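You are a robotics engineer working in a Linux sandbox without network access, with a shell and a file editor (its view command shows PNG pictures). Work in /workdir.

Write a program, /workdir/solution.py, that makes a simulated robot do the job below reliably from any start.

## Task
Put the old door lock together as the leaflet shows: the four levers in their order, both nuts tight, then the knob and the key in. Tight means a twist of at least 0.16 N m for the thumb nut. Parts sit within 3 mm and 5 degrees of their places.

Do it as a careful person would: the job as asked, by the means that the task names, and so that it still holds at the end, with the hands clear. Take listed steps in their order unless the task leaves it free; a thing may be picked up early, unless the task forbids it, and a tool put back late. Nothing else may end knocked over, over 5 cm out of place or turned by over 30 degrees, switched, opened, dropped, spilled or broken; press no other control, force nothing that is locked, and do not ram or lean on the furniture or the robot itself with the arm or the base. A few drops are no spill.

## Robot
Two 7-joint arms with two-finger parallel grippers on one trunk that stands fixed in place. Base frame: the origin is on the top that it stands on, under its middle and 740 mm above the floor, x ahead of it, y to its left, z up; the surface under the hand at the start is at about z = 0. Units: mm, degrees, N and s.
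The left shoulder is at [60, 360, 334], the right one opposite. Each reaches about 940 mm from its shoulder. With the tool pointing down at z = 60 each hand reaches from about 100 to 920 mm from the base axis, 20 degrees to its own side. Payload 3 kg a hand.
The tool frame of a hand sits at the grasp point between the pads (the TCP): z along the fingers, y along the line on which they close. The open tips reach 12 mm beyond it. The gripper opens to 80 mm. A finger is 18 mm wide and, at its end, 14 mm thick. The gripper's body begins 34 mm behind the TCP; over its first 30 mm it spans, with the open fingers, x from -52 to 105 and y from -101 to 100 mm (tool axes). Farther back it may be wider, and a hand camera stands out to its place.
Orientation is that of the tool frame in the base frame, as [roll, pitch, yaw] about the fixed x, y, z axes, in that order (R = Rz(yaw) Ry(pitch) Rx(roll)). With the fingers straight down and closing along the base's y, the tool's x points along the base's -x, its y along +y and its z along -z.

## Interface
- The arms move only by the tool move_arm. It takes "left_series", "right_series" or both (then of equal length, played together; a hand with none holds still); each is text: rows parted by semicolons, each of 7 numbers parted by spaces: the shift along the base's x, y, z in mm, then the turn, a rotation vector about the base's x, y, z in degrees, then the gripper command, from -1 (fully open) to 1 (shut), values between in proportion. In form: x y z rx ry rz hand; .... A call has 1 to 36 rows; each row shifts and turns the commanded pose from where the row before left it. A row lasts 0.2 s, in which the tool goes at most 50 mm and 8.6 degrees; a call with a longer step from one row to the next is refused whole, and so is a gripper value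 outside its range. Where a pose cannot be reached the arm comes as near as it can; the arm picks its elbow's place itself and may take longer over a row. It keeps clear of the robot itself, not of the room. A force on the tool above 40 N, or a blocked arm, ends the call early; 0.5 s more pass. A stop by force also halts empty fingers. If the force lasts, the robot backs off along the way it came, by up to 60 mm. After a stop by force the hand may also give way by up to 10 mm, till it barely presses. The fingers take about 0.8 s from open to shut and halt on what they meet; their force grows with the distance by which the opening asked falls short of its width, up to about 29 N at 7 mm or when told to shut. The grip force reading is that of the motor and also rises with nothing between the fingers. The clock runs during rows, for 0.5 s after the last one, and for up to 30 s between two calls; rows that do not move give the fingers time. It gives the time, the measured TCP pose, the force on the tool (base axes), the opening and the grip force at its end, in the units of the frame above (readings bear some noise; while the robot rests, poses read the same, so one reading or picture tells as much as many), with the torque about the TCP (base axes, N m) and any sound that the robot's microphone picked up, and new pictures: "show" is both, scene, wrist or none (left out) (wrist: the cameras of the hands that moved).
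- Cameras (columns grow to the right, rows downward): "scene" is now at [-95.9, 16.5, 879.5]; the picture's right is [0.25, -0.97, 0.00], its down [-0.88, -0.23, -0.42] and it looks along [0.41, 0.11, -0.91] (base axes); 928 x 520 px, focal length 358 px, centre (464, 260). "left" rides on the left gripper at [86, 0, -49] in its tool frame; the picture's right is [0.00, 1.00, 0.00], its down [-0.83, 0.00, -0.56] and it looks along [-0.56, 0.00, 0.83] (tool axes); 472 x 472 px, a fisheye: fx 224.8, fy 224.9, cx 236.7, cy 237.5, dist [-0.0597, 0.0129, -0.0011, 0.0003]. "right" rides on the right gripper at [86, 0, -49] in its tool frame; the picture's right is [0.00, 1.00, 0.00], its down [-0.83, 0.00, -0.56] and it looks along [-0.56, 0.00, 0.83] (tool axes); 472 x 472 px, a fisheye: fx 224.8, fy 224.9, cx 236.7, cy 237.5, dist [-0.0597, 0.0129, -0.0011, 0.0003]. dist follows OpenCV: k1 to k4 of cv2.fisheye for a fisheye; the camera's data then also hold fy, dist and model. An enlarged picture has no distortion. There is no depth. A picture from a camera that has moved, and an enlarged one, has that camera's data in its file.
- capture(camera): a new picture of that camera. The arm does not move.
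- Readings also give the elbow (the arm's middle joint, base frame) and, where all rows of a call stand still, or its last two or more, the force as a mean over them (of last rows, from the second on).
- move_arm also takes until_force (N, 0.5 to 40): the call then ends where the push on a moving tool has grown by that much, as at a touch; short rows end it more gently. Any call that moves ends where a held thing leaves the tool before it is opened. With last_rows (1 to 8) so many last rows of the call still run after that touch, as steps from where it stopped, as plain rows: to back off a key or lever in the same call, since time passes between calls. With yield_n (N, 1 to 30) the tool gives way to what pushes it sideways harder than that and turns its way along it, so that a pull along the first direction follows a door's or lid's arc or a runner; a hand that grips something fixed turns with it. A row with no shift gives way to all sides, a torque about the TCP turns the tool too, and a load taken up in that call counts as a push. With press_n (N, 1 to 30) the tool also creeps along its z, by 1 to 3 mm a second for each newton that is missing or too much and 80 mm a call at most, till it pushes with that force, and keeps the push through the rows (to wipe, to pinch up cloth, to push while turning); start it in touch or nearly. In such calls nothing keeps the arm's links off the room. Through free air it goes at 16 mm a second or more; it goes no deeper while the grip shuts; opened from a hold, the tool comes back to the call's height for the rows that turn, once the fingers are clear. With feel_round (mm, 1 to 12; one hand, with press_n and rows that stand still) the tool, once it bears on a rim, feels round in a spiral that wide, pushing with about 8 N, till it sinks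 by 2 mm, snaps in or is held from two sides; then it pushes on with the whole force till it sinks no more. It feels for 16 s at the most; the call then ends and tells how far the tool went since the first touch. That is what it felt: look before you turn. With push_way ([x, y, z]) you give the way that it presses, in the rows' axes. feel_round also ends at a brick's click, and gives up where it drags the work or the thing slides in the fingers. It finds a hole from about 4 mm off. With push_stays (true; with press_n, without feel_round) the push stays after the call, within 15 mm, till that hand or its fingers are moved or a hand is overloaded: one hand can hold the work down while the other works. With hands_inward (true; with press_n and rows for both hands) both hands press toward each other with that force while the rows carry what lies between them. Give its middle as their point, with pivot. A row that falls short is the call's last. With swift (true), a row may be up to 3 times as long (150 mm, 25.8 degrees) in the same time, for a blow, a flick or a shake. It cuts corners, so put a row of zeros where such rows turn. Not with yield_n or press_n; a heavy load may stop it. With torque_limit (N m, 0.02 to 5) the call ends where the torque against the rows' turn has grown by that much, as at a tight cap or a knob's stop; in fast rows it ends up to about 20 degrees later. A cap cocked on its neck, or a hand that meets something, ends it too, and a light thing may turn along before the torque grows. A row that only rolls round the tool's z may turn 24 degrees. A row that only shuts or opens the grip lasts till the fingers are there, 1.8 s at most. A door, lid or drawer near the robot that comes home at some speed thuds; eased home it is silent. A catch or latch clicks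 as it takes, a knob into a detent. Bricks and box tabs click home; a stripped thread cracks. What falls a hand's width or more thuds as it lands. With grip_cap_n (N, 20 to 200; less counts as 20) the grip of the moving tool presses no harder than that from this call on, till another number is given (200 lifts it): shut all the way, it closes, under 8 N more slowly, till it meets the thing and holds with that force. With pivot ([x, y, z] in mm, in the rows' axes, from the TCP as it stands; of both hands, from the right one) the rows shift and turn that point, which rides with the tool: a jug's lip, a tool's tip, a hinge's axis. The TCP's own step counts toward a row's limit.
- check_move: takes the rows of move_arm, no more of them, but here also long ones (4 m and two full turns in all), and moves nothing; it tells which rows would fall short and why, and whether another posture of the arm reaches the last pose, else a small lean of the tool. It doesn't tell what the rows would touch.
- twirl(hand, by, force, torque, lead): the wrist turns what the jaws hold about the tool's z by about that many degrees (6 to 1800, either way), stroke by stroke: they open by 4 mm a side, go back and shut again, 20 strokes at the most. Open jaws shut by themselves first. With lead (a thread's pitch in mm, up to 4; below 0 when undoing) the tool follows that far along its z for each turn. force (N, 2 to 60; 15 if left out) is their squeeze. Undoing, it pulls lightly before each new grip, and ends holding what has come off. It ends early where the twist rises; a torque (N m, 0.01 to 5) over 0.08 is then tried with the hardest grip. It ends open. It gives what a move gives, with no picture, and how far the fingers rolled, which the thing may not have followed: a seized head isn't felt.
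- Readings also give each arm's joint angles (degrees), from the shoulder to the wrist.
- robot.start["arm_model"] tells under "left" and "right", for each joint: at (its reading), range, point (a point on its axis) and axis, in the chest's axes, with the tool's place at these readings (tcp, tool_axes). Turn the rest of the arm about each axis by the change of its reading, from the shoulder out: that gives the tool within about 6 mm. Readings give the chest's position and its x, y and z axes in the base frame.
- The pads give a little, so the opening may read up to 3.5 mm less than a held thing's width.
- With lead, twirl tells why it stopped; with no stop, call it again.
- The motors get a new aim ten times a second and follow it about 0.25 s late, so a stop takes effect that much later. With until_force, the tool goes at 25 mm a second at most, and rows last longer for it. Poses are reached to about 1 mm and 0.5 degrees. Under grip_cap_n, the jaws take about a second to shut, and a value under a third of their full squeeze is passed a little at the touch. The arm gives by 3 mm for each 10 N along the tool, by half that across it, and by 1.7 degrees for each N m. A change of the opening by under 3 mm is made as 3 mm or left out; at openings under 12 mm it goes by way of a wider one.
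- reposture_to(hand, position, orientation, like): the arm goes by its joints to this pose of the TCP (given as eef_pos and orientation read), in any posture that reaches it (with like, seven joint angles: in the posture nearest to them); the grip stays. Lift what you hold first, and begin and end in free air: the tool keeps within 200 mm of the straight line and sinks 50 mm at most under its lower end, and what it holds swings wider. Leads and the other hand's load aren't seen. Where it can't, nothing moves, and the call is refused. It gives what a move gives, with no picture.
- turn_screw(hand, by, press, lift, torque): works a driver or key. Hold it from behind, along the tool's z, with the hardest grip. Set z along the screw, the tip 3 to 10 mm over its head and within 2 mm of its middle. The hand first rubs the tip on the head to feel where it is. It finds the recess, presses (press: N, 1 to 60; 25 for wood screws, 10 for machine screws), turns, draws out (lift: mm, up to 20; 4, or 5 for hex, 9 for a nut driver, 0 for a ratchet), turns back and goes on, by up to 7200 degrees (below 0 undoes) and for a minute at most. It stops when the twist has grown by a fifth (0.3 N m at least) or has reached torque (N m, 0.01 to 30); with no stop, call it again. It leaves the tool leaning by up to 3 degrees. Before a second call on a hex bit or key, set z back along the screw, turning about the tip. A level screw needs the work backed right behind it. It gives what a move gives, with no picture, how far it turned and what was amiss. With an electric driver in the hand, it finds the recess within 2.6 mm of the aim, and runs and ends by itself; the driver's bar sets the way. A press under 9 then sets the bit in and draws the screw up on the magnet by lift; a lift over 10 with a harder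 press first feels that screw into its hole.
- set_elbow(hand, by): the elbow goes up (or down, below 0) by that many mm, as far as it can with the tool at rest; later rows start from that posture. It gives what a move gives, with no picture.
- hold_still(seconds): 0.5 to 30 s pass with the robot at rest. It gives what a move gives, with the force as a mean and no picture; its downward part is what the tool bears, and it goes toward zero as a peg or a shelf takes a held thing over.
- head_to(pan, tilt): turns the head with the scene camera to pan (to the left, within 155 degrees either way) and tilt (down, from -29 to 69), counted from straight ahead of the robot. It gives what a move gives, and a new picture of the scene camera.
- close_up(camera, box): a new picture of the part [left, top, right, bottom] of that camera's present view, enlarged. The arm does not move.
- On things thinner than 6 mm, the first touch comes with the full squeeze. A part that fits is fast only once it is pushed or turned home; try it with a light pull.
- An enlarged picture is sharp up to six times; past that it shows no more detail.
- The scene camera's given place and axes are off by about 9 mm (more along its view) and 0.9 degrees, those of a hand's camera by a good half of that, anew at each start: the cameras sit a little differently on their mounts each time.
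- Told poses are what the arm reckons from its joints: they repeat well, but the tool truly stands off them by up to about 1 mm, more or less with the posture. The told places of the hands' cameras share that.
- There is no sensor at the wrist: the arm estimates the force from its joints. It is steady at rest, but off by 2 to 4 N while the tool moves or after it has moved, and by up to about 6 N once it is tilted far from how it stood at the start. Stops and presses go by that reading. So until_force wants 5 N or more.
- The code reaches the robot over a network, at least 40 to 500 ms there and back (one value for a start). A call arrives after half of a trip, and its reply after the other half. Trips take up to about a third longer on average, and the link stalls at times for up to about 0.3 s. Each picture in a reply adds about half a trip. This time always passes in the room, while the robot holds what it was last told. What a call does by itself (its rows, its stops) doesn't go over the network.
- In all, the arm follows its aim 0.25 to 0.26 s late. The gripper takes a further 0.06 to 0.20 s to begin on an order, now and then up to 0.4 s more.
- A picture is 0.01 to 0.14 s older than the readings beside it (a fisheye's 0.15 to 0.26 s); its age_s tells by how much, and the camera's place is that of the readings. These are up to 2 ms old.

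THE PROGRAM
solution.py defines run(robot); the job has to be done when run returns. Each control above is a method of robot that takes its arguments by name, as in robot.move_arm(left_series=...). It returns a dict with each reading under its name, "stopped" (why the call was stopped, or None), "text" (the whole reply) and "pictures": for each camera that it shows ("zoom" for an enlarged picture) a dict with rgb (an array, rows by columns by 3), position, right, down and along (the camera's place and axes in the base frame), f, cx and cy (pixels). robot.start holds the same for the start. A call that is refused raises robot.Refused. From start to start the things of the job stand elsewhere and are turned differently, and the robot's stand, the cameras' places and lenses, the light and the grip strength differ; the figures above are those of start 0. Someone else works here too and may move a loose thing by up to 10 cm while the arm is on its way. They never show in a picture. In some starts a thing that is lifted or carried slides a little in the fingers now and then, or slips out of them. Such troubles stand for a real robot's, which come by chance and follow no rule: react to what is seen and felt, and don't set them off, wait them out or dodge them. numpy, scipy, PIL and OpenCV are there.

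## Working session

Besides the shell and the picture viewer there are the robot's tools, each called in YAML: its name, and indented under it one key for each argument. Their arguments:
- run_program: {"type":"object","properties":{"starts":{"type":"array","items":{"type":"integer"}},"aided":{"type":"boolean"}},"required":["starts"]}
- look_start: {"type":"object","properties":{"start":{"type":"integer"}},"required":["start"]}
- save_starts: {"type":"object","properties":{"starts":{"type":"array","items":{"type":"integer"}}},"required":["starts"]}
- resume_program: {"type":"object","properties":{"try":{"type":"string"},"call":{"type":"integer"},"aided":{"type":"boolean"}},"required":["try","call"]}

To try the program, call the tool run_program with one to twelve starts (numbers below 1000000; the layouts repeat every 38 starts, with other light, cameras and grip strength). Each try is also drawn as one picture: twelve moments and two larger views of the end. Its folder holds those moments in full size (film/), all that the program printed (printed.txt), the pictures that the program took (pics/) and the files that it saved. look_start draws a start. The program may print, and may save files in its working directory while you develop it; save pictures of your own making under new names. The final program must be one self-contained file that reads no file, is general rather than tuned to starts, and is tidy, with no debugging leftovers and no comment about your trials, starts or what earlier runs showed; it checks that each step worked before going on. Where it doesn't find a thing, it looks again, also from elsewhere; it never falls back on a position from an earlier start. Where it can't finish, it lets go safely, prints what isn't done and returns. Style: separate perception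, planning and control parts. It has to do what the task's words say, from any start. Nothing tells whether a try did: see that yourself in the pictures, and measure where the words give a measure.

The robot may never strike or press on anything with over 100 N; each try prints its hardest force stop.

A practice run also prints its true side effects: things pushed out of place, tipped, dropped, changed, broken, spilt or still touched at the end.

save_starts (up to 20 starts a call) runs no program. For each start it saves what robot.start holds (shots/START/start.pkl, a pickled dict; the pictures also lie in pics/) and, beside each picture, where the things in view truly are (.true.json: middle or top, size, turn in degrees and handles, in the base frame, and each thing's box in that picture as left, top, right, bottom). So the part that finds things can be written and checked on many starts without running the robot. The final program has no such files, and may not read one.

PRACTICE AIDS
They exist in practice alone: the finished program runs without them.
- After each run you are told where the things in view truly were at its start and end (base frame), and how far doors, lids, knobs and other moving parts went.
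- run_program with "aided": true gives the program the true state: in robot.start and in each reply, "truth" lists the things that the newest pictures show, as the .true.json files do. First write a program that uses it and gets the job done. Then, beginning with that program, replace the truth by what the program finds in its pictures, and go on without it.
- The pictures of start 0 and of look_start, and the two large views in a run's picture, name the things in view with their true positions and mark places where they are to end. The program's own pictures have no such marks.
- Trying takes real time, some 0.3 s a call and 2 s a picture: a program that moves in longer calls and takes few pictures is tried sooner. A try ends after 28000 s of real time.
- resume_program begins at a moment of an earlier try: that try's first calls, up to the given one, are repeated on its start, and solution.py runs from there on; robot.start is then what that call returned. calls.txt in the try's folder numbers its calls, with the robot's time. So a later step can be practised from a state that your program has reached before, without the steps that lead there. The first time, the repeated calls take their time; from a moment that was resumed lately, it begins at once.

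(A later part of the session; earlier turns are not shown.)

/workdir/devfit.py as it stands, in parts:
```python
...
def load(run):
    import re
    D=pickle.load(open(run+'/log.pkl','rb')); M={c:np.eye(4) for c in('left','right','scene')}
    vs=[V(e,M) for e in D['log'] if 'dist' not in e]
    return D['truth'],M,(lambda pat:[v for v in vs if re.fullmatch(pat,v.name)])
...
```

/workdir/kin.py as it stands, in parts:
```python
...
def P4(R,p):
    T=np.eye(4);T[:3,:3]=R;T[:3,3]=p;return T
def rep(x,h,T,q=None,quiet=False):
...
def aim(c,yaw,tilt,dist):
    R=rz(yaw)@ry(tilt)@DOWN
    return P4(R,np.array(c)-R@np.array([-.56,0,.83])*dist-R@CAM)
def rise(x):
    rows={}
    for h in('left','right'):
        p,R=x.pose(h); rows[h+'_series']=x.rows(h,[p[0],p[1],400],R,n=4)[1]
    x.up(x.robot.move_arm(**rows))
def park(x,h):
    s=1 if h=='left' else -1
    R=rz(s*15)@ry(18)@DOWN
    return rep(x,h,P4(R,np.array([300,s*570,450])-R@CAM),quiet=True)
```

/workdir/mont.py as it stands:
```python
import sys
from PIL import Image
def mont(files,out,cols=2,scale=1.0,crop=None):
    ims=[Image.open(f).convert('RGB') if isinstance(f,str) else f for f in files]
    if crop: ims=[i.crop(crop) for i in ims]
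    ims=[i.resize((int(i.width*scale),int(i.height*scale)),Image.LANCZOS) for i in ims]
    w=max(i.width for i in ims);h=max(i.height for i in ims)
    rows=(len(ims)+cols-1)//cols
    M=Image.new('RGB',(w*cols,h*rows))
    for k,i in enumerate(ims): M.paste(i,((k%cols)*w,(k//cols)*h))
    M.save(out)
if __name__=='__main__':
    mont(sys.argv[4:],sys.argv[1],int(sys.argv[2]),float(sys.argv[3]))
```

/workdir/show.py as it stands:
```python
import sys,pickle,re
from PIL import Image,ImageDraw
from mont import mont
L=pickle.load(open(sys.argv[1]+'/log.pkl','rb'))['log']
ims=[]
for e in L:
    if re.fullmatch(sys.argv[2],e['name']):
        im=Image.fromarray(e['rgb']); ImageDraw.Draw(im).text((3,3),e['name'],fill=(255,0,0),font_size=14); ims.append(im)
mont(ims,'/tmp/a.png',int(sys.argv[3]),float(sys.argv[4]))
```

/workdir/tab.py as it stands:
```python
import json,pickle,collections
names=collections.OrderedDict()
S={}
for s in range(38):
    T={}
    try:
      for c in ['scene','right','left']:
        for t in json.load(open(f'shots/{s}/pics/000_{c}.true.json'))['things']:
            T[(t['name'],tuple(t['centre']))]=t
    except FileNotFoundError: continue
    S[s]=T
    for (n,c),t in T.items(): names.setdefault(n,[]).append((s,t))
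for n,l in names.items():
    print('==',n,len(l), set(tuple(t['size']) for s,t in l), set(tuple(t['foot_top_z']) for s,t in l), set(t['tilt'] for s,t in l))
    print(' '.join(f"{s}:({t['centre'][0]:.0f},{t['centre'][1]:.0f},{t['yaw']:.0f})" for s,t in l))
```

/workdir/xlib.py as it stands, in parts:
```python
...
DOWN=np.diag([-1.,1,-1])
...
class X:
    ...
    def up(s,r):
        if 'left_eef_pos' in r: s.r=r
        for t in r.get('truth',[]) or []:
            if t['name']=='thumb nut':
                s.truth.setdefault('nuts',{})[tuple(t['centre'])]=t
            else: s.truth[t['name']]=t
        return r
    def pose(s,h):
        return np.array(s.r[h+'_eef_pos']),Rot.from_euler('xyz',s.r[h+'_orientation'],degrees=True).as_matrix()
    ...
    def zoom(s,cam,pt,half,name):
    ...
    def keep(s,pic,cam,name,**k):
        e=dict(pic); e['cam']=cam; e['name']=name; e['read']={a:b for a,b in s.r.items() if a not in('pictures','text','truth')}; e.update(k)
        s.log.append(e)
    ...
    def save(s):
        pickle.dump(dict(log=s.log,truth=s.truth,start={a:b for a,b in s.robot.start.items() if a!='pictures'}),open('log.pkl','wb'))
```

View /tmp/b.png

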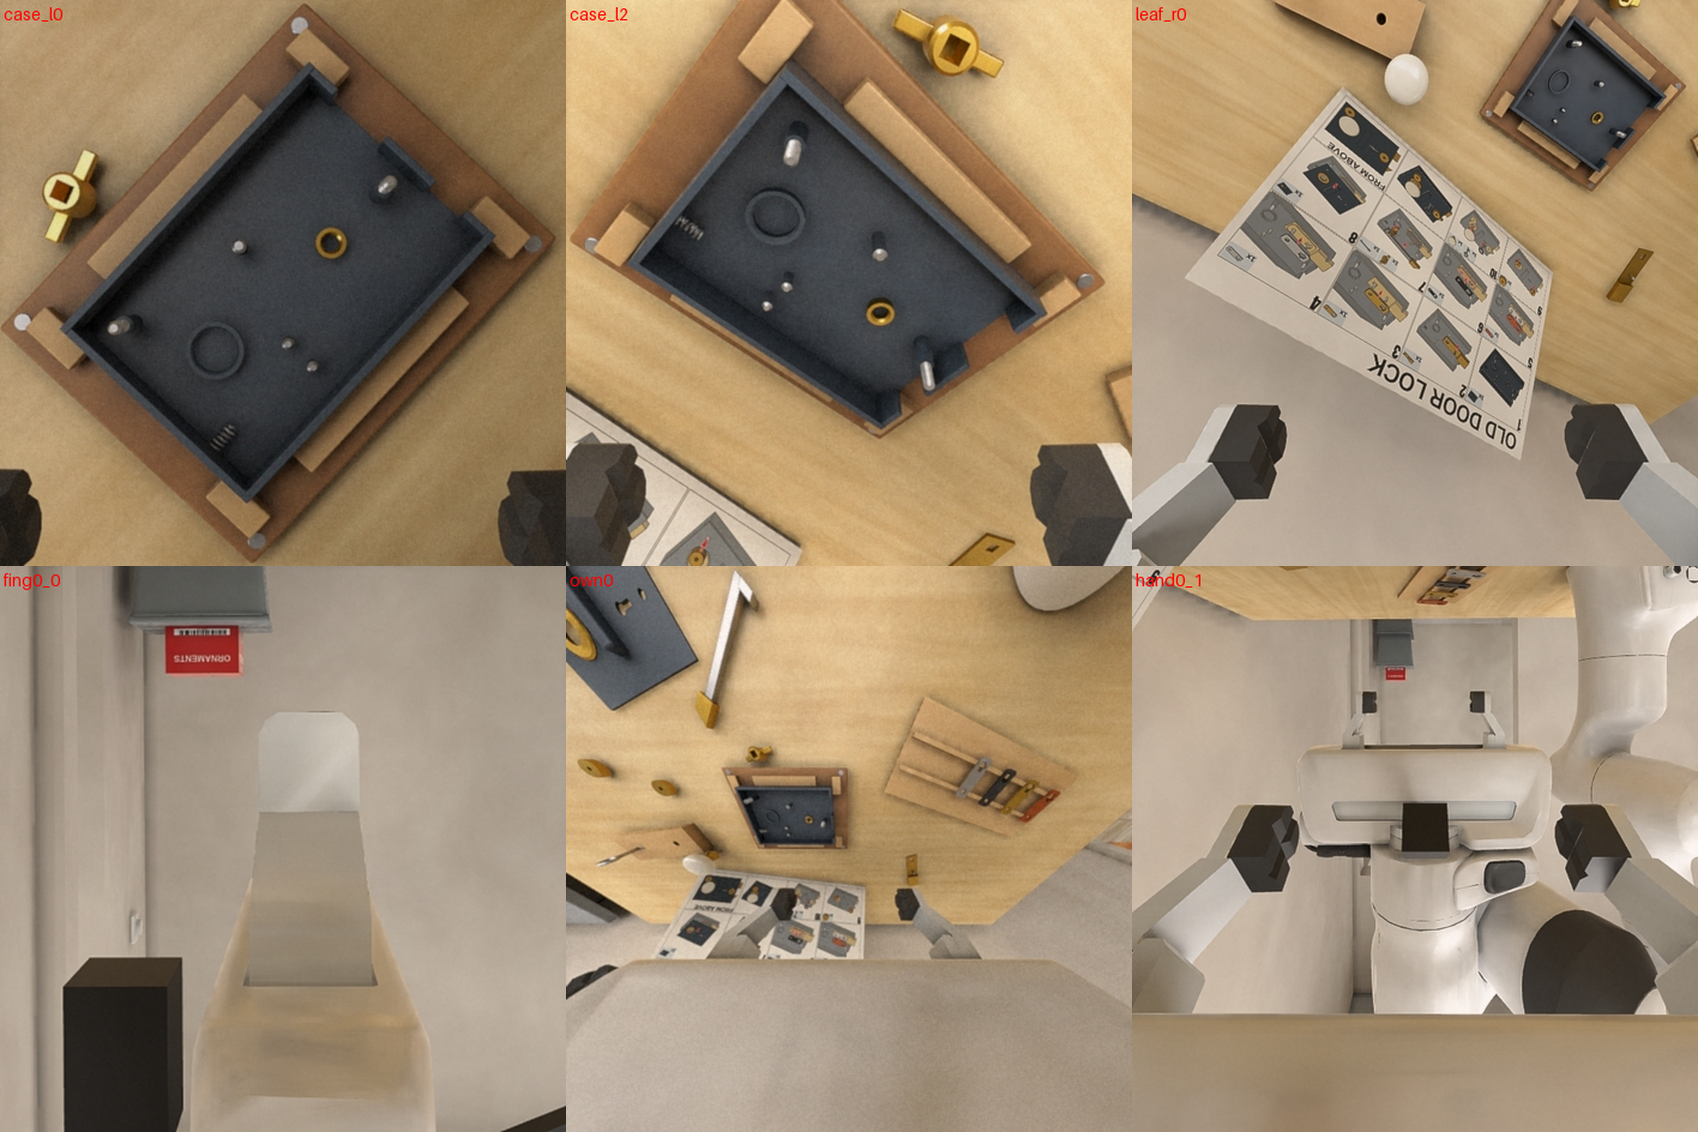

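View /tmp/a.png

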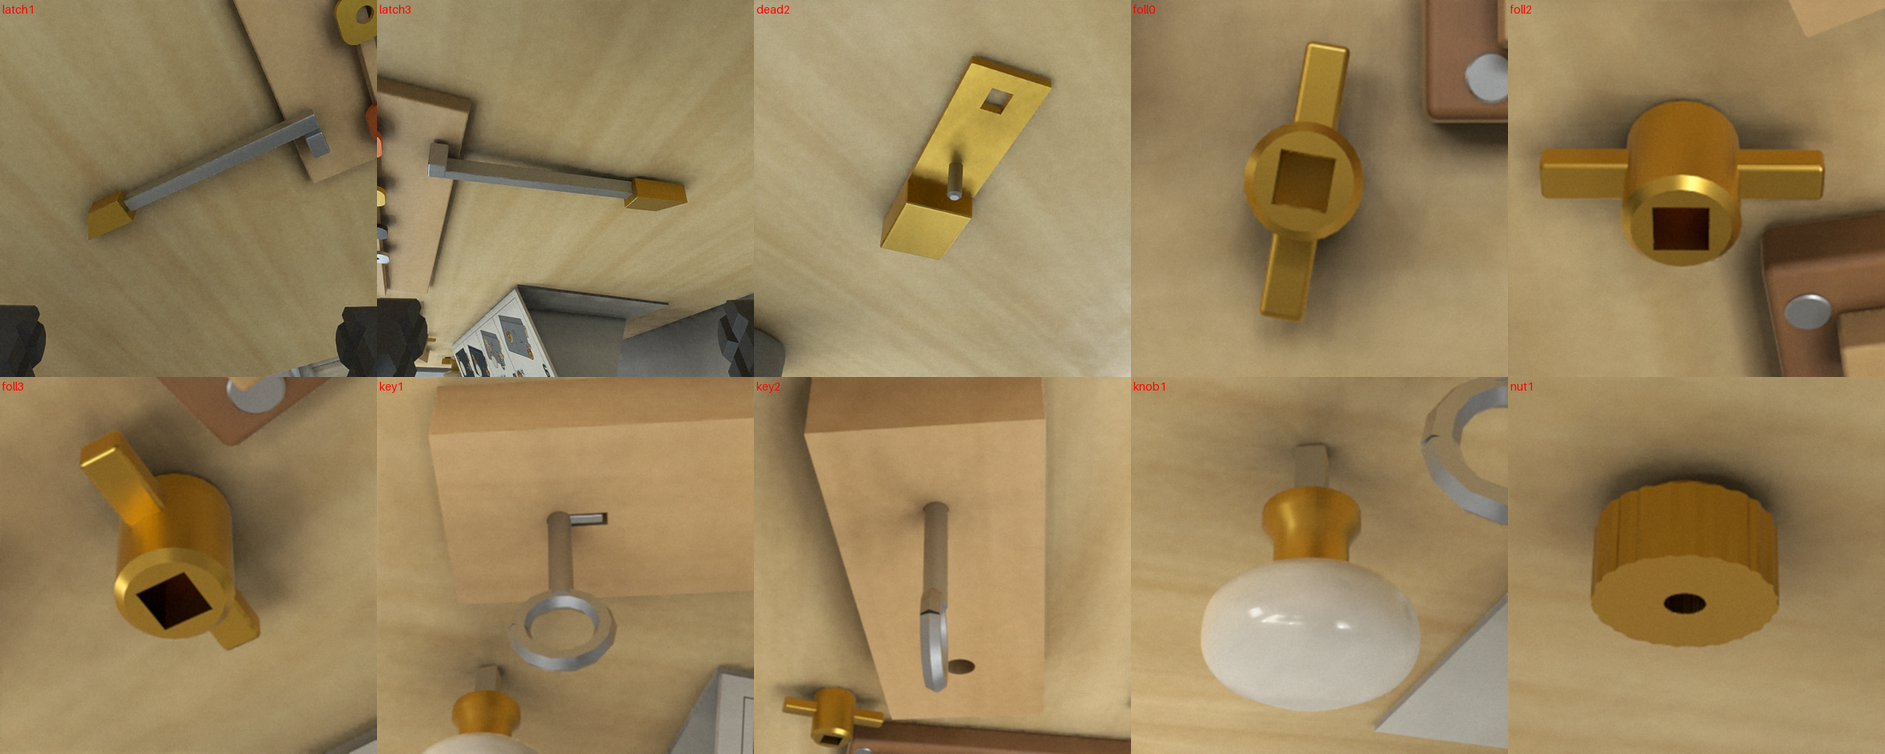

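```bash
cd /workdir; python3 - <<'E'
import pickle,numpy as np
s=pickle.load(open('shots/0/start.pkl','rb'))
for k,v in s['arm_model']['left'].items(): print(k,v)
print(s['arm_model']['right']['range'], s['arm_model']['right']['axis'][0])
E
python3 tab.py | grep -A1 -E 'case|leaflet|latch|dead|follower|knob |nut|key|cover|board' | grep -v '^--' | cut -c1-1300
```

```text
at [-19.28, -19.88, -1.76, 136.85, -0.68, 62.98, -20.72]
range [[-164.0, 164.0], [-99.0, 99.0], [-164.0, 164.0], [6.0, 174.0], [-164.0, 164.0], [-33.0, 179.0], [-209.0, 119.0]]
point [[60.0, 360.0, 0.0], [60.0, 360.0, 0.0], [-41.4, 324.5, 297.2], [30.9, 352.5, 325.2], [385.9, 487.2, 224.6], [385.9, 487.2, 224.6], [468.3, 518.2, 117.6]]
axis [[0.0, 0.0, -1.0], [-0.3302, 0.9439, 0.0], [0.3209, 0.1123, -0.9404], [-0.3572, 0.934, -0.0104], [-0.8341, -0.314, 0.4536], [-0.3522, 0.9359, 0.0001], [-0.0006, -0.0004, 1.0]]
slides [False, False, False, False, False, False, False]
tcp [468.4, 518.2, 17.6]
tool_axes [[-1.0, 0.0017, -0.0006], [0.0017, 1.0, 0.0004], [0.0006, 0.0004, -1.0]]
[[-164.0, 164.0], [-99.0, 99.0], [-164.0, 164.0], [6.0, 174.0], [-164.0, 164.0], [-33.0, 179.0], [-209.0, 119.0]] [0.0, 0.0, 1.0]
== dead bolt 38 {(100.0, 26.0, 16.0)} {(0.0, 30.0), (0.0, 42.0), (0.0, 51.0), (8.0, 25.0), (3.0, 37.0), (0.0, 17.0), (0.0, 20.0), (5.0, 43.0), (0.0, 32.0), (1.0, 39.0), (15.0, 32.0), (1.0, 45.0), (18.0, 34.0), (14.0, 36.0), (0.0, 22.0), (0.0, 28.0), (0.0, 25.0), (8.0, 38.0), (0.0, 43.0), (0.0, 21.0), (17.0, 34.0)} {0, 2, 3, 4, 5, 7, 8, 10, 12, 15, 16, 21}
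0:(518,392,159) 1:(220,598,168) 2:(468,405,165) 3:(304,68,-164) 4:(189,-23,-19) 5:(375,358,95) 6:(327,338,-171) 7:(175,-158,177) 8:(173,193,-104) 9:(358,234,138) 10:(216,-194,-142) 11:(327,74,-169) 12:(391,402,-174) 13:(297,355,-48) 14:(372,393,-53) 15:(238,191,-160) 16:(225,87,40) 17:(202,290,-167) 18:(287,283,-5) 19:(499,318,-164) 20:(224,205,-38) 21:(201,3,-78) 22:(180,62,129) 23:(470,342,129) 24:(287,399,129) 25:(311,254,123) 26:(259,-231,140) 27:(332,173,73) 28:(447,224,-177) 29:(449,333,60) 30:(254,458,93) 31:(376,401,136) 32:(173,-6,-109) 33:(481,256,72) 34:(327,-244,100) 35:(225,-174,61) 36:(383,334,142) 37:(210,-137,53)
== latch bolt 38 {(143.0, 24.0, 12.0)} {(15.0, 27.0), (-8.0, 35.0), (-1.0, 29.0), (-2.0, 35.0), (-2.0, 32.0), (0.0, 23.0), (0.0, 29.0), (8.0, 36.0), (0.0, 38.0), (-4.0, 22.0), (1.0, 36.0), (-1.0, 22.0), (-1.0, 31.0), (-1.0, 34.0), (8.0, 20.0), (0.0, 22.0), (0.0, 34.0), (2.0, 31.0), (18.0, 30.0), (0.0, 12.0)} {0, 4, 5, 6, 165, 8, 9, 10, 11, 93, 24, 90, 29}
0:(248,545,-116) 1:(236,242,106) 2:(214,479,-56) 3:(230,185,-44) 4:(339,101,-18) 5:(254,415,-117) 6:(165,520,113) 7:(290,83,-129) 8:(305,402,-135) 9:(277,327,-104) 10:(225,390,133) 11:(365,253,158) 12:(182,186,-78) 13:(293,190,-84) 14:(341,220,40) 15:(329,444,-138) 16:(497,337,-179) 17:(119,175,14) 18:(264,52,-14) 19:(172,2,137) 20:(289,400,49) 21:(376,266,-66) 22:(286,188,111) 23:(188,37,-121) 24:(523,265,178) 25:(234,128,-44) 26:(214,-11,-111) 27:(294,399,162) 28:(425,-36,-88) 29:(299,257,-109) 30:(376,353,63) 31:(293,676,99) 32:(286,145,81) 33:(364,211,160) 34:(334,65,-152) 35:(274,285,6) 36:(289,196,40) 37:(260,226,-32)
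== brass follower 38 {(18.0, 44.0, 21.0)} {(0.0, 21.0)} {0}
0:(223,393,26) 1:(440,354,-103) 2:(243,85,65) 3:(486,-110,41) 4:(373,6,-54) 5:(424,248,-145) 6:(188,78,-139) 7:(409,71,-180) 8:(480,163,-122) 9:(336,-238,-130) 10:(368,60,-173) 11:(483,-287,116) 12:(453,70,140) 13:(472,-24,-60) 14:(513,327,176) 15:(447,-135,-102) 16:(437,-219,80) 17:(467,-75,-141) 18:(482,-46,-138) 19:(255,15,19) 20:(451,-13,42) 21:(332,390,-100) 22:(447,-253,123) 23:(204,221,152) 24:(440,140,-106) 25:(423,132,-111) 26:(123,37,-94) 27:(197,14,120) 28:(106,-29,2) 29:(467,-54,170) 30:(215,179,-10) 31:(195,225,162) 32:(542,207,-47) 33:(96,53,-4) 34:(392,273,-138) 35:(217,73,-155) 36:(206,-56,132) 37:(450,214,-31)
== lock cover 36 {(150.0, 105.0, 18.0)} {(0.0, 18.0)} {0}
0:(192,-171,-48) 1:(176,32,111) 2:(78,-182,-172) 3:(127,-533,79) 4:(262,-422,-37) 5:(173,-172,-27) 6:(162,-172,118) 7:(264,-330,146) 9:(184,-558,-176) 10:(280,-332,-24) 11:(168,-526,-174) 12:(130,-189,30) 13:(241,-360,-48) 14:(324,-276,-88) 15:(182,-220,-118) 16:(241,-298,-170) 17:(316,-361,-83) 18:(297,-279,82) 19:(136,-113,-73) 20:(300,-177,-97) 21:(160,-103,-107) 22:(261,-379,-12) 23:(252,-327,-110) 24:(279,-224,88) 26:(227,-321,108) 27:(179,-194,-138) 28:(209,-364,-173) 29:(211,-257,165) 30:(161,35,97) 31:(85,142,-6) 32:(181,-246,-175) 33:(151,-497,11) 34:(264,-402,-9) 35:(153,-188,112) 36:(169,-209,36) 37:(210,-258,16)
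== white door knob 38 {(49.0, 49.0, 65.0)} {(0.0, 65.0), (-26.0, 58.0)} {0, 70}
0:(226,-354,-177) 1:(299,-232,147) 2:(442,-266,-15) 3:(203,-221,-42) 4:(630,-335,-178) 5:(388,-118,86) 6:(406,-73,-135) 7:(335,-503,36) 8:(251,-431,-180) 9:(141,-231,-25) 10:(410,-533,89) 11:(213,-312,-88) 12:(148,34,105) 13:(627,-386,-125) 14:(91,-228,-140) 15:(468,-233,157) 16:(511,-389,-157) 17:(167,-175,-47) 18:(322,-464,122) 19:(440,-149,-43) 20:(118,-64,139) 21:(361,-216,9) 22:(181,-73,-136) 23:(476,-474,-110) 24:(84,-148,5) 25:(263,-270,122) 26:(529,-344,-98) 27:(205,-339,-142) 28:(458,-526,148) 29:(418,-468,143) 30:(295,-416,-132) 31:(519,-90,63) 32:(435,-208,102) 33:(355,-437,-3) 34:(217,-158,157) 35:(324,-187,-82) 36:(331,-219,-14) 37:(362,-447,21)
== iron door key 38 {(29.0, 8.0, 77.0)} {(5.0, 82.0)} {0}
0:(385,-166,-89) 1:(393,-120,-108) 2:(340,-238,-76) 3:(330,-540,-109) 4:(415,-501,-94) 5:(333,-255,-105) 6:(404,-254,-114) 7:(451,-389,-71) 8:(408,-402,-98) 9:(235,-391,-98) 10:(422,-410,-101) 11:(455,-462,-88) 12:(420,-229,-65) 13:(438,-338,-104) 14:(471,-246,-102) 15:(364,-317,-64) 16:(418,-383,-75) 17:(426,-370,-95) 18:(417,-325,-117) 19:(418,-289,-82) 20:(441,-236,-88) 21:(440,-402,-73) 22:(447,-441,-72) 23:(409,-329,-84) 24:(464,-281,-85) 25:(364,-396,-122) 26:(392,-350,-84) 27:(481,-317,-101) 28:(364,-351,-102) 29:(527,-352,-93) 30:(300,-321,-106) 31:(321,-66,-105) 32:(366,-397,-94) 33:(308,-417,-86) 34:(407,-396,-84) 35:(450,-258,-85) 36:(463,-305,-64) 37:(373,-297,-121)
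== thumb nut 73 {(25.0, 25.0, 15.0)} {(0.0, 15.0)} {0}
0:(452,-236,122) 0:(540,-185,87) 1:(315,-84,-14) 1:(370,53,-77) 2:(207,-173,-50) 2:(159,56,14) 3:(432,-646,8) 3:(516,-444,97) 4:(320,-587,80) 4:(116,-257,-90) 5:(37,-224,3) 5:(166,-18,-165) 6:(284,-388,-96) 6:(233,-48,-148) 7:(422,-470,-61) 8:(284,-253,21) 8:(127,-129,172) 9:(378,-151,-116) 9:(41,-477,-109) 10:(339,-220,136) 10:(236,-532,69) 11:(489,-527,100) 11:(330,-383,179) 12:(253,-223,-141) 12:(322,-381,149) 13:(230,-139,-74) 14:(199,61,47) 14:(259,-419,-124) 15:(557,-352,-15) 15:(269,-480,83) 16:(501,-507,-89) 17:(551,-428,72) 17:(391,-487,157) 18:(197,-202,52) 18:(197,-386,131) 19:(303,-164,20) 19:(275,-253,50) 20:(229,88,71) 20:(328,-369,-58) 21:(210,-232,94) 21:(331,-348,-130) 22:(428,-518,97) 22:(297,-254,147) 23:(455,-166,-60) 23:(275,-183,55) 24:(146,-223,83) 24:(471,-60,29) 25:(194,-221,-166) 25:(418,-474,-143) 26:(462,-380,155) 26:(164,-73,-57) 27:(392,-263,171) 27:(412,-175,73) 28:(520,-419,-35) 28:(303,-595,96) 29:(219,-95,-69) 29:(342,-298,-144) 30:(375,-153,38) 30:(458,-231,155) 31:(125,-92,175) 31:(587,-64,134) 32:(329,-218,133) 32:(600,-327,-159) 33:(180,-104,-102) 33:(362,-255,68) 34:(392,-466,117) 34:(525,-434,-140) 35:(291,-326,116) 35:(232,-453,-24) 36:(482,-58,35) 36:(294,-136,26) 37:(542,-353,-50) 37:(571,-269,18)
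== leaflet 38 {(420.0, 193.0, 265.0)} {(0.0, 265.0)} {0}
0:(585,114,-93) 1:(639,77,-94) 2:(614,82,-99) 3:(636,-193,-90) 4:(616,-70,-94) 5:(544,-54,-79) 6:(580,137,-92) 7:(613,-106,-92) 8:(585,-127,-88) 9:(543,-18,-90) 10:(616,-193,-84) 11:(631,-240,-89) 12:(601,92,-86) 13:(641,-111,-89) 14:(653,-25,-93) 15:(634,-58,-94) 16:(601,-104,-94) 17:(621,-27,-94) 18:(621,-113,-91) 19:(620,-22,-100) 20:(617,-19,-81) 21:(617,-23,-85) 22:(613,-72,-93) 23:(603,-10,-92) 24:(634,-30,-84) 25:(620,-152,-90) 26:(602,43,-92) 27:(634,63,-96) 28:(595,-59,-94) 29:(627,6,-92) 30:(644,-62,-85) 31:(611,328,-96) 32:(602,-53,-86) 33:(550,-195,-90) 34:(559,4,-81) 35:(605,-96,-91) 36:(658,12,-88) 37:(635,33,-96)
== lock case 38 {(150.0, 105.0, 37.0)} {(12.0, 49.0)} {0}
0:(350,100,-90) 1:(350,200,-90) 2:(350,50,-90) 3:(350,-200,-90) 4:(350,-150,-90) 5:(300,50,-90) 6:(350,50,-90) 7:(350,-100,-90) 8:(350,-100,-90) 9:(250,-100,-90) 10:(350,-100,-90) 11:(350,-200,-90) 12:(300,50,-90) 13:(350,-100,-90) 14:(350,0,-90) 15:(350,0,-90) 16:(350,-100,-90) 17:(350,-100,-90) 18:(350,-100,-90) 19:(350,50,-90) 20:(350,50,-90) 21:(350,-100,-90) 22:(350,-100,-90) 23:(350,-50,-90) 24:(350,0,-90) 25:(350,-100,-90) 26:(350,-50,-90) 27:(350,0,-90) 28:(300,-100,-90) 29:(350,-50,-90) 30:(350,0,-90) 31:(350,200,-90) 32:(350,-50,-90) 33:(350,-100,-90) 34:(350,-100,-90) 35:(350,0,-90) 36:(350,0,-90) 37:(350,0,-90)
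== knob block 36 {(160.0, 60.0, 25.0)} {(0.0, 25.0)} {0}
0:(384,-117,-89) 1:(408,-74,-108) 2:(329,-191,-76) 3:(346,-494,-109) 4:(418,-453,-94) 6:(424,-210,-114) 7:(436,-343,-71) 8:(415,-355,-98) 9:(242,-343,-98) 10:(431,-363,-101) 11:(453,-414,-88) 12:(400,-185,-65) 13:(449,-290,-104) 14:(481,-198,-102) 15:(343,-274,-64) 16:(406,-336,-75) 17:(429,-322,-95) 18:(439,-282,-117) 19:(411,-241,-82) 20:(439,-188,-88) 21:(426,-355,-73) 22:(433,-394,-72) 23:(404,-281,-84) 24:(459,-233,-85) 25:(390,-355,-122) 26:(387,-302,-84) 27:(490,-270,-101) 28:(374,-303,-102) 29:(529,-303,-93) 31:(333,-19,-105) 32:(369,-349,-94) 33:(305,-369,-86) 34:(402,-348,-84) 35:(445,-210,-85) 36:(442,-261,-64) 37:(398,-255,-121)
== lock parts board 34 {(300.0, 120.0, 15.0)} {(0.0, 15.0)} {0}
0:(350,405,-81) 1:(294,505,-109) 2:(299,324,-79) 3:(334,116,-81) 4:(239,120,-92) 5:(248,379,-107) 6:(273,365,-72) 8:(244,161,-80) 11:(287,98,-85) 12:(358,348,-82) 13:(287,181,-89) 14:(269,283,-112) 15:(252,298,-95) 16:(377,223,-91) 17:(223,168,-87) 18:(289,218,-71) 19:(296,375,-107) 20:(355,378,-95) 21:(397,186,-83) 22:(337,229,-96) 23:(348,292,-106) 24:(263,285,-96) 26:(319,257,-87) 27:(368,310,-113) 28:(239,221,-95) 29:(276,259,-95) 30:(336,325,-88) 31:(338,505,-82) 32:(380,270,-98) 33:(335,207,-90) 34:(232,207,-83) 35:(338,285,-96) 36:(324,314,-84) 37:(326,323,-85)
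```

```bash
cd /workdir; cat > exp.py <<'E'
def views(x,h,name,c,half,vs,extra=()):
    s=1 if h=='left' else -1
    b=np.degrees(np.arctan2(c[1]-s*360,c[0]-60))
    for k,(yaw,tilt,dist) in enumerate(vs):
        if rep(x,h,aim(c,b+yaw,tilt,dist),quiet=True):
            x.zoom(h,c,half,'%s_%s%d'%(name,h[0],k))
            for i,(d,hh) in enumerate(extra): x.zoom(h,np.array(c)+d,hh,'%s_%s%d_%d'%(name,h[0],k,i))
def run(robot):
    x=X(robot); T=x.truth
    try:
        rise(x)
        for h in('left','right'): park(x,h)
        x.up(robot.head_to(pan=0,tilt=48))
        r=robot.capture(camera='scene'); x.keep(r['pictures']['scene'],'scene','sc')
        V=[(0,34,200),(0,0,190),(90,-25,200),(-90,-25,200),(170,-20,200),(0,-25,200)]
        views(x,'left','foll',T['brass follower']['centre'],30,V)
        views(x,'left','dead',T['dead bolt']['centre'],58,V[2:])
        views(x,'left','latch',T['latch bolt']['centre'],80,V[:4],[((45*np.cos(np.radians(137))*s,45*np.sin(np.radians(137))*s,0),36) for s in(1,-1)])
        park(x,'left')
        V=[(0,20,230),(0,0,230),(90,-25,230),(-90,-25,230),(0,-25,230)]
        views(x,'right','knob',T['white door knob']['centre'],42,[V[0],V[1],V[3],V[4]])
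        views(x,'right','key',np.array(T['iron door key']['centre'])+[0,0,10],42,V)
        views(x,'right','nut',[275,-253,8],22,[(0,20,200),(0,0,190),(90,-25,200),(-90,-25,200)])
        # leaflet
        L=np.array(T['leaflet']['centre']); a=np.radians(T['leaflet']['yaw']); ex=np.array([np.cos(a),np.sin(a),0]); ey=np.array([-np.sin(a),np.cos(a),0])
        for k,(u,z) in enumerate([(50,125),(150,125),(50,45),(150,45),(-50,45),(-150,45),(-50,200)]):
            c=np.array([L[0],L[1],0])+ex*u+ey*(-96+z*134/265)+[0,0,z]
            if rep(x,'right',aim(c,np.degrees(a)+90,-25,260),quiet=True): x.zoom('right',c,58,'panel%d'%k)
        A=P4(DOWN,[350,-100,150]); rep(x,'right',A)
        def mv(t,**k):
            p0,R0=x.pose('right'); t0=x.r['time_s']; r=x.up(robot.move_arm(right_series=t,**k)); p1,R1=x.pose('right')
            print(t[:40],k,'dt %.1f'%(r['time_s']-t0),np.round(p1-p0,2),np.round(np.degrees(Rot.from_matrix(R1@R0.T).as_rotvec()),2),r['right_contact_force'],r['right_finger_gap'],r['right_joint angles'][2])
        for t in ['0 0 0 0 0 0 -1']*2+['.3 0 0 0 0 0 -1']*4+['0 0 0 0 0 0 -1']+['-.3 0 0 0 0 0 -1']*3+['0 .3 0 0 0 0 -1']*3+['0 0 0 0 0 .3 -1']*2+['0 0 0 0 .3 0 -1']*2+['0 0 -30 0 0 0 -1','0 0 0 0 0 0 -1','0 0 30 0 0 0 -1;0 0 0 0 0 0 -1','0 0 0 0 0 0 -1']: mv(t)
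        mv(';'.join(['0 0 -3 0 0 0 -1']*10),until_force=5); mv('0 0 0 0 0 0 -1'); mv(';'.join(['0 0 3 0 0 0 -1']*10)); mv(';'.join(['0 0 -1.5 0 0 0 -1']*20),until_force=5)
        print(x.r['text'])
        print(robot.check_move(right_series='0 0 -30 0 0 0 -1;-300 -260 0 0 0 0 -1'))
    finally: x.save()
E
cat xlib.py kin.py exp.py > solution.py
```

```text
(no output)
```

run_program:
  starts: [19]
  aided: true

```text
start 19: the program ran to its end; ended at 101 s after 83 calls; force stops 0; side effects: none; picture: runs/010_start19/film.png
truly, at the start (base frame, mm): dead bolt middle [499.0, 318.0, 8.0], turned -164.0 degrees; brass lock lever middle [316.0, 447.0, 16.0], turned -17.0 degrees; steel lock lever middle [286.0, 352.0, 16.0], turned -17.0 degrees; copper lock lever middle [331.0, 495.0, 16.0], turned -17.0 degrees; black lock lever middle [301.0, 399.0, 16.0], turned -17.0 degrees; latch bolt middle [172.0, 2.0, 6.0], turned 137.0 degrees; brass follower middle [255.0, 15.0, 11.0], turned 19.0 degrees; lock cover middle [136.0, -113.0, 9.0], turned -73.0 degrees; white door knob middle [440.0, -149.0, 33.0], turned -43.0 degrees; iron door key middle [418.0, -289.0, 43.0], turned -82.0 degrees; thumb nut middle [303.0, -164.0, 8.0], turned 20.0 degrees; thumb nut middle [275.0, -253.0, 8.0], turned 50.0 degrees; leaflet middle [620.0, -22.0, 133.0], turned -100.0 degrees; lock case middle [350.0, 50.0, 30.0], turned -90.0 degrees; knob block middle [411.0, -241.0, 13.0], turned -82.0 degrees; lock parts board middle [296.0, 375.0, 8.0], turned -107.0 degrees
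truly, at the end (base frame, mm): dead bolt middle [499.0, 318.0, 8.0], turned -164.0 degrees; brass lock lever middle [316.0, 447.0, 16.0], turned -17.0 degrees; steel lock lever middle [286.0, 352.0, 16.0], turned -17.0 degrees; copper lock lever middle [331.0, 495.0, 16.0], turned -17.0 degrees; black lock lever middle [301.0, 399.0, 16.0], turned -17.0 degrees; latch bolt middle [172.0, 2.0, 6.0], turned 137.0 degrees; brass follower middle [255.0, 15.0, 11.0], turned 19.0 degrees; lock cover middle [136.0, -113.0, 9.0], turned -73.0 degrees; white door knob middle [440.0, -149.0, 33.0], turned -43.0 degrees; iron door key middle [418.0, -289.0, 43.0], turned -82.0 degrees; thumb nut middle [303.0, -164.0, 8.0], turned 20.0 degrees; thumb nut middle [275.0, -253.0, 8.0], turned 50.0 degrees; lock case middle [350.0, 50.0, 30.0], turned -90.0 degrees; knob block middle [411.0, -241.0, 13.0], turned -82.0 degrees; leaflet middle [618.0, -31.0, 133.0], turned -99.0 degrees; lock parts board middle [296.0, 375.0, 8.0], turned -107.0 degrees
9.0 mm and 0.0 degrees; no clear posture reaches the last pose from here)', 'right hand would fall short': 'row 2 (row 2: joint 4 at its end (1 is at the shoulder); short by 259.0 mm and 0.0 degrees; no clear posture reaches the last pose from here)', 'truth': [{'name': 'dead bolt', 'centre': [499.0, 318.0, 8.0], 'size': [100.0, 26.0, 16.0], 'yaw': -164.0, 'tilt': 0, 'foot_top_z': [0.0, 17.0]}, {'name': 'brass lock lever', 'centre': [316.0, 447.0, 16.0], 'size': [58.0, 20.0, 2.0], 'yaw': -17.0, 'tilt': 0, 'foot_top_z': [15.0, 18.0]}, {'name': 'steel lock lever', 'centre': [286.0, 352.0, 16.0], 'size': [58.0, 20.0, 2.0], 'yaw': -17.0, 'tilt': 0, 'foot_top_z': [15.0, 18.0]}, {'name': 'copper lock lever', 'centre': [331.0, 495.0, 16.0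], 'size': [58.0, 20.0, 2.0], 'yaw': -17.0, 'tilt': 0, 'foot_top_z': [15.0, 18.0]}, {'name': 'black lock lever', 'centre': [301.0, 399.0, 16.0], 'size': [58.0, 20.0, 2.0], 'yaw': -17.0, 'tilt': 0, 'foot_top_z': [15.0, 18.0]}, {'name': 'latch bolt', 'centre': [172.0, 2.0, 6.0], 'size': [143.0, 24.0, 12.0], 'yaw': 137.0, 'tilt': 0, 'foot_top_z': [0.0, 12.0]}, {'name': 'brass follower', 'centre': [255.0, 15.0, 11.0], 'size': [18.0, 44.0, 21.0], 'yaw': 19.0, 'tilt': 0, 'foot_top_z': [0.0, 21.0]}, {'name': 'lock cover', 'centre': [136.0, -113.0, 9.0], 'size': [150.0, 105.0, 18.0], 'yaw': -73.0, 'tilt': 0, 'foot_top_z': [0.0, 18.0]}, {'name': 'white door knob', 'centre': [440.0, -149.0, 33.0], 'size': [49.0, 49.0, 65.0], 'yaw': -43.0, 'tilt': 0, 'foot_top_z': [0.0, 65.0]}, {'name': 'iron door key', 'centre': [418.0, -289.0, 43.0], 'size': [29.0, 8.0, 77.0], 'yaw': -82.0, 'tilt': 0, 'foot_top_z': [5.0, 82.0]}, {'name': 'thumb nut', 'centre': [303.0, -164.0, 8.0], 'size': [25.0, 25.0, 15.0], 'yaw': 20.0, 'tilt': 0, 'foot_top_z': [0.0, 15.0]}, {'name': 'thumb nut', 'centre': [275.0, -253.0, 8.0], 'size': [25.0, 25.0, 15.0], 'yaw': 50.0, 'tilt': 0, 'foot_top_z': [0.0, 15.0]}, {'name': 'lock case', 'centre': [350.0, 50.0, 30.0], 'size': [150.0, 105.0, 37.0], 'yaw': -90.0, 'tilt': 0, 'foot_top_z': [12.0, 49.0]}, {'name': 'knob block', 'centre': [411.0, -241.0, 13.0], 'size': [160.0, 60.0, 25.0], 'yaw': -82.0, 'tilt': 0, 'foot_top_z': [0.0, 25.0]}, {'name': 'leaflet', 'centre': [618.0, -31.0, 133.0], 'size': [420.0, 193.0, 265.0], 'yaw': -99.0, 'tilt': 0, 'foot_top_z': [0.0, 265.0]}, {'name': 'lock parts board', 'centre': [296.0, 375.0, 8.0], 'size': [300.0, 120.0, 15.0], 'yaw': -107.0, 'tilt': 0, 'foot_top_z': [0.0, 15.0]}], 'pictures': {}}
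```

```bash
cd /workdir; cut -c1-330 runs/010_start19/printed.txt | grep -v '^{' | head -70; python3 show.py runs/010_start19 'panel.*' 4 1
```

```text
no ik left [191. -21. 106.] 66.75718576118489
no ik left [219.  79. 106.] 101.9125498210446
no ik left [492. 245. 103.] 51.89579922411747
no ik left [426. 325. 103.] 64.63490838547136
no ik left [102. -20. 101.] 58.74013090019264
no ik right [392. -63. 144.] 90.12405416493695
no ik right [ 354. -197.  144.] 106.50510910835152
no ik right [ 399. -192.  164.] 86.67995949827545
no ik right [ 321. -308.  164.] 342.20731611715064
no ik right [ 257. -262.  117.] 337.0518133139537
no ik right [ 308. -318.  103.] 27.652831665941967
no ik right [ 242. -188.  103.] 31.95934078581091
rep right dt 2.1 [-0.6 -0.4  0.1] [ 0.2 -0.3  0.2] [ 42.  -6.  -0. 158.  -0.  28.  42.] [42.1, -6.3, -0.2, 158.4, -0.1, 27.6, 41.8] None
0 0 0 0 0 0 -1 {} dt 0.8 [0.2 0.4 0. ] [-0.1  0.1 -0. ] [-1.6, 0.0, 0.2] 80.0 -0.2
0 0 0 0 0 0 -1 {} dt 0.8 [0.1 0.  0. ] [0. 0. 0.] [-1.5, 0.0, 0.1] 80.0 -0.2
.3 0 0 0 0 0 -1 {} dt 0.8 [0. 0. 0.] [0. 0. 0.] [-1.5, 0.0, 0.2] 80.0 -0.2
.3 0 0 0 0 0 -1 {} dt 0.8 [ 0.8  0.1 -0.1] [0. 0. 0.] [-2.0, 0.0, -0.3] 80.0 -0.2
.3 0 0 0 0 0 -1 {} dt 0.7 [-0.1  0.1  0.1] [0. 0. 0.] [-2.0, 0.0, -0.3] 80.0 -0.2
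.3 0 0 0 0 0 -1 {} dt 0.8 [ 0.1  0.  -0.1] [0. 0. 0.] [-2.1, 0.0, -0.3] 80.0 -0.2
0 0 0 0 0 0 -1 {} dt 0.8 [-0.1  0.   0. ] [0. 0. 0.] [-2.1, 0.0, -0.3] 80.0 -0.2
-.3 0 0 0 0 0 -1 {} dt 0.8 [0.1 0.  0. ] [0. 0. 0.] [-2.1, -0.1, -0.3] 80.0 -0.2
-.3 0 0 0 0 0 -1 {} dt 0.8 [-0.1  0.   0. ] [0. 0. 0.] [-2.0, 0.0, -0.3] 80.0 -0.2
-.3 0 0 0 0 0 -1 {} dt 0.8 [0.1 0.  0. ] [0. 0. 0.] [-2.0, -0.1, -0.3] 80.0 -0.2
0 .3 0 0 0 0 -1 {} dt 0.8 [0.  0.  0.1] [0. 0. 0.] [-2.0, -0.1, -0.3] 80.0 -0.2
0 .3 0 0 0 0 -1 {} dt 0.8 [0. 0. 0.] [0. 0. 0.] [-2.0, 0.0, -0.2] 80.0 -0.2
0 .3 0 0 0 0 -1 {} dt 0.8 [ 0.3  0.9 -0.3] [0. 0. 0.] [-1.7, -0.3, -0.5] 80.0 -0.2
0 0 0 0 0 .3 -1 {} dt 0.8 [0. 0. 0.] [0. 0. 0.] [-1.7, -0.4, -0.5] 80.0 -0.2
0 0 0 0 0 .3 -1 {} dt 0.8 [ 0.  -0.1  0. ] [-0.   0.   0.5] [-2.1, -0.6, -0.8] 80.0 -0.2
0 0 0 0 .3 0 -1 {} dt 0.8 [ 0.1  0.1 -0.1] [-0.01  0.5  -0.  ] [-1.6, -0.7, -0.5] 80.0 -0.4
0 0 0 0 .3 0 -1 {} dt 0.8 [0. 0. 0.] [0. 0. 0.] [-1.6, -0.6, -0.6] 80.0 -0.4
0 0 -30 0 0 0 -1 {} dt 0.8 [ -0.7  -0.3 -29.6] [-0.1  0.2  0. ] [-1.9, -0.5, 0.3] 80.0 -0.1
0 0 0 0 0 0 -1 {} dt 0.8 [-0.3 -0.1 -0.3] [-0.1 -0.   0. ] [-1.9, -0.7, 0.0] 80.0 -0.1
0 0 30 0 0 0 -1;0 0 0 0 0 0 -1 {} dt 1.0 [ 0.6 -0.1 30.2] [0. 0. 0.] [-0.5, -0.1, -1.8] 80.0 0.0
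0 0 0 0 0 0 -1 {} dt 0.8 [ 0.   0.  -0.1] [0. 0. 0.] [-0.6, -0.2, -1.8] 80.0 0.0
0 0 -3 0 0 0 -1;0 0 -3 0 0 0 -1;0 0 -3 0 {'until_force': 5} dt 2.6 [  0.   -0.1 -29.6] [0. 0. 0.] [-1.9, 0.6, 0.7] 80.0 0.2
0 0 0 0 0 0 -1 {} dt 0.8 [0.  0.  0.2] [0. 0. 0.] [-1.9, 0.6, 0.7] 80.0 0.2
0 0 3 0 0 0 -1;0 0 3 0 0 0 -1;0 0 3 0 0  {} dt 2.6 [-0.6  0.5 29.2] [0. 0. 0.] [0.0, 0.4, -0.7] 80.0 0.5
0 0 -1.5 0 0 0 -1;0 0 -1.5 0 0 0 -1;0 0  {'until_force': 5} dt 4.6 [  0.5   0.2 -30. ] [0. 0. 0.] [-1.0, 0.2, 0.4] 80.0 0.7
time_s: 100.8
left_eef_pos: [364.5, 586.9, 377.1]
left_orientation: [179.8, -18.0, -165.0]
left_contact_force: [-0.4, 0.1, -1.7]
left_wrist_torque: [-0.02, -0.02, 0.15]
left_finger_gap: 80.0
left_gripper_force: 0.1
left_joint angles: [-32.0, -20.4, -1.4, 131.2, -6.3, 86.3, -17.0]
left_elbow: [31.0, 344.1, 658.9]
right_eef_pos: [350.4, -98.8, 119.7]
right_orientation: [-179.9, -0.5, -179.3]
right_contact_force: [-1.0, 0.2, 0.4]
right_wrist_torque: [-0.07, -0.09, -0.06]
right_finger_gap: 80.0
right_gripper_force: 0.1
right_joint angles: [41.3, -0.3, 0.7, 157.7, 0.8, 23.0, 40.6]
right_elbow: [120.1, -306.2, 649.9]
right joints allow a turn about the tool's z of: [70.0, -240.0]
chest position: [0.2, -0.0, 334.1]
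chest axes: [[1.0, 0.0, 0.0], [0.0, 1.0, 0.0], [0.0, 0.0, 1.0]]
head pan, tilt: [-0.1, 47.9]
```

View /tmp/a.png

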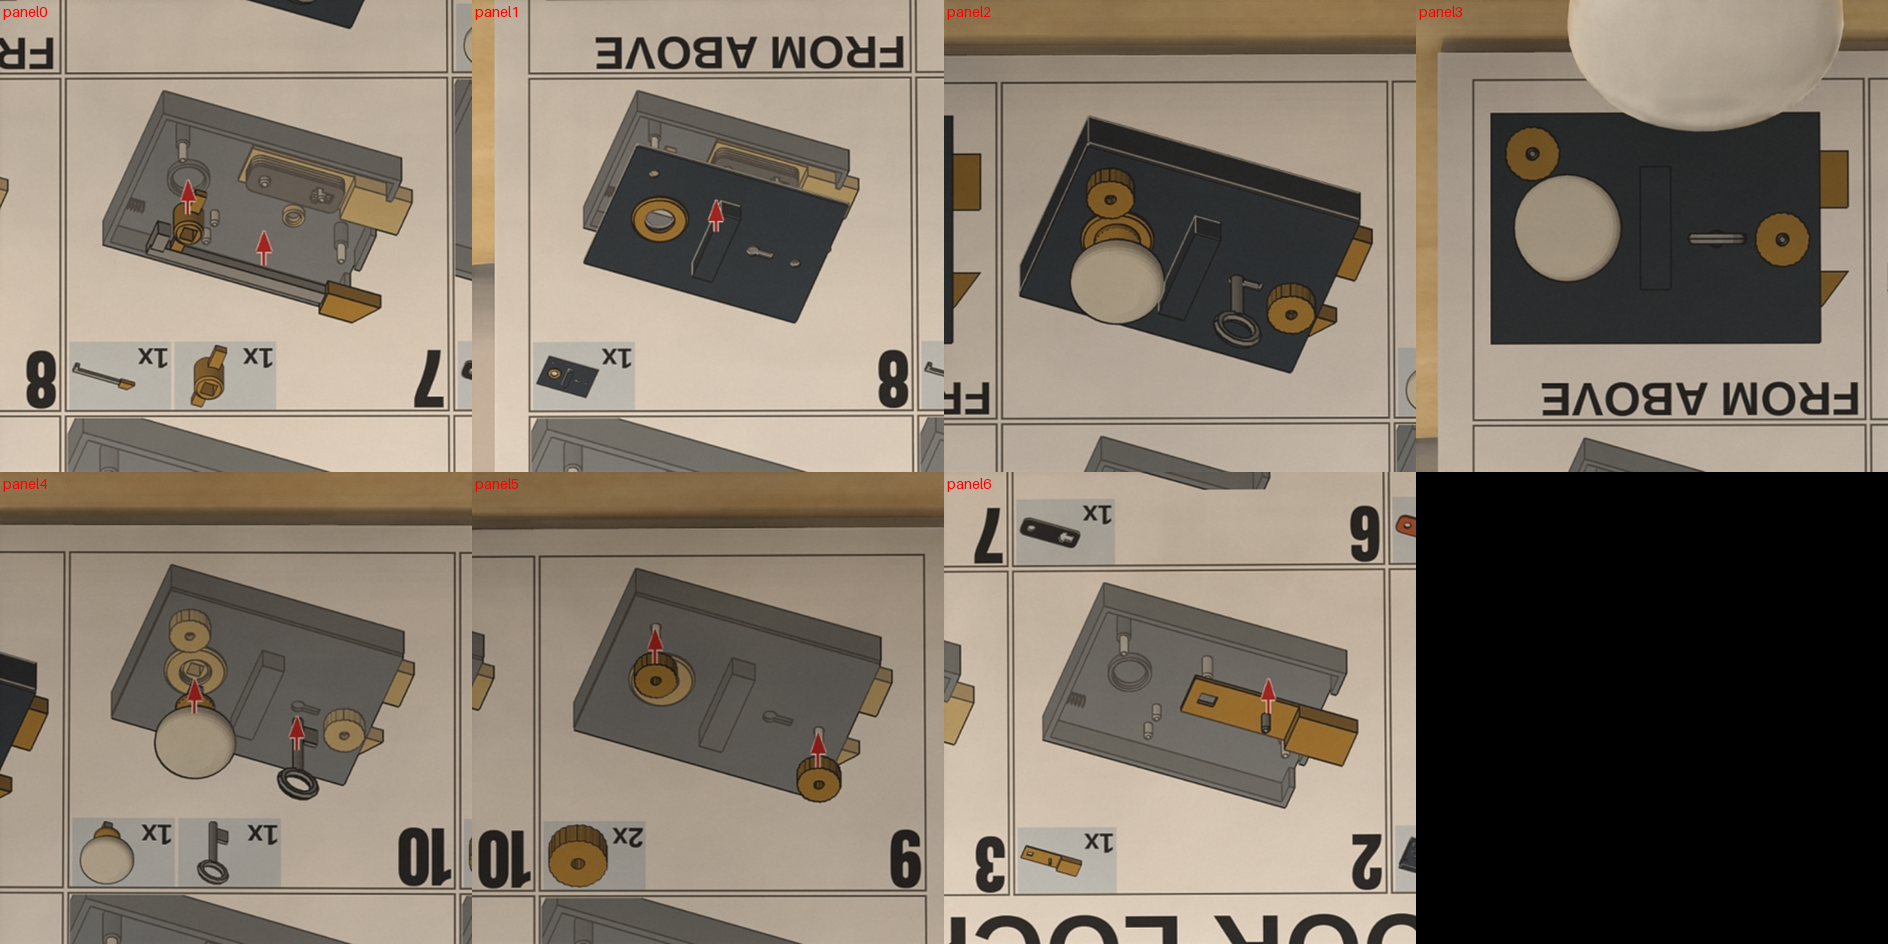

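```bash
cd /workdir; cp exp.py exp_measure.py; cat > exp.py <<'E'
def run(robot):
    x=X(robot); rng=np.random.default_rng(0)
    rise(x)
    for h in('left','right'): park(x,h)
    for P in ([350,-100,120],[350,150,120]):
        A=P4(DOWN,P); rep(x,'right',A); cmd=np.array(P,float)
        def mv(pts,**k):
            nonlocal cmd
            rows=[]
            for p in pts:
                d=np.round(p-cmd,3); cmd=cmd+d; rows.append('%.3f %.3f %.3f 0 0 0 -1'%tuple(d))
            x.up(robot.move_arm(right_series=';'.join(rows),**k)); p,R=x.pose('right')
            return np.r_[p-cmd,np.degrees(Rot.from_matrix(R@DOWN.T).as_rotvec())]
        def line(a,b,n): return [a+(b-a)*(i+1)/n for i in range(n)]
        for mode in('plain','zeros','slow','dither','ditherz','down','downslow','downforce'):
            E=[]
            for i in range(6):
                g=np.array(P)+rng.uniform(-1.5,1.5,3)
                if mode=='plain': e=mv([g])
                if mode=='zeros': e=mv([g]*6)
                if mode=='slow': e=mv(line(cmd,g,6))
                if mode=='dither': e=mv([g+a*np.array([np.cos(k*2.1),np.sin(k*2.1),0]) for k,a in enumerate(np.linspace(2,0,9))]+[g])
                if mode=='ditherz': e=mv([g+[0,0,4]]*2+[g]*3)
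                if mode=='down': mv([g+[0,0,10]]); e=mv(line(cmd,g,2)+[g]*2)
                if mode=='downslow': mv([g+[0,0,10]]); e=mv(line(cmd,g,8))
                if mode=='downforce': mv([g+[0,0,10]]); e=mv(line(cmd,g,5),until_force=5)
                E.append(e)
            E=np.array(E); print(mode,'mean',np.round(E.mean(0),2),'sd',np.round(E.std(0),2))
E
cat xlib.py kin.py exp.py > solution.py
```

```text
(no output)
```

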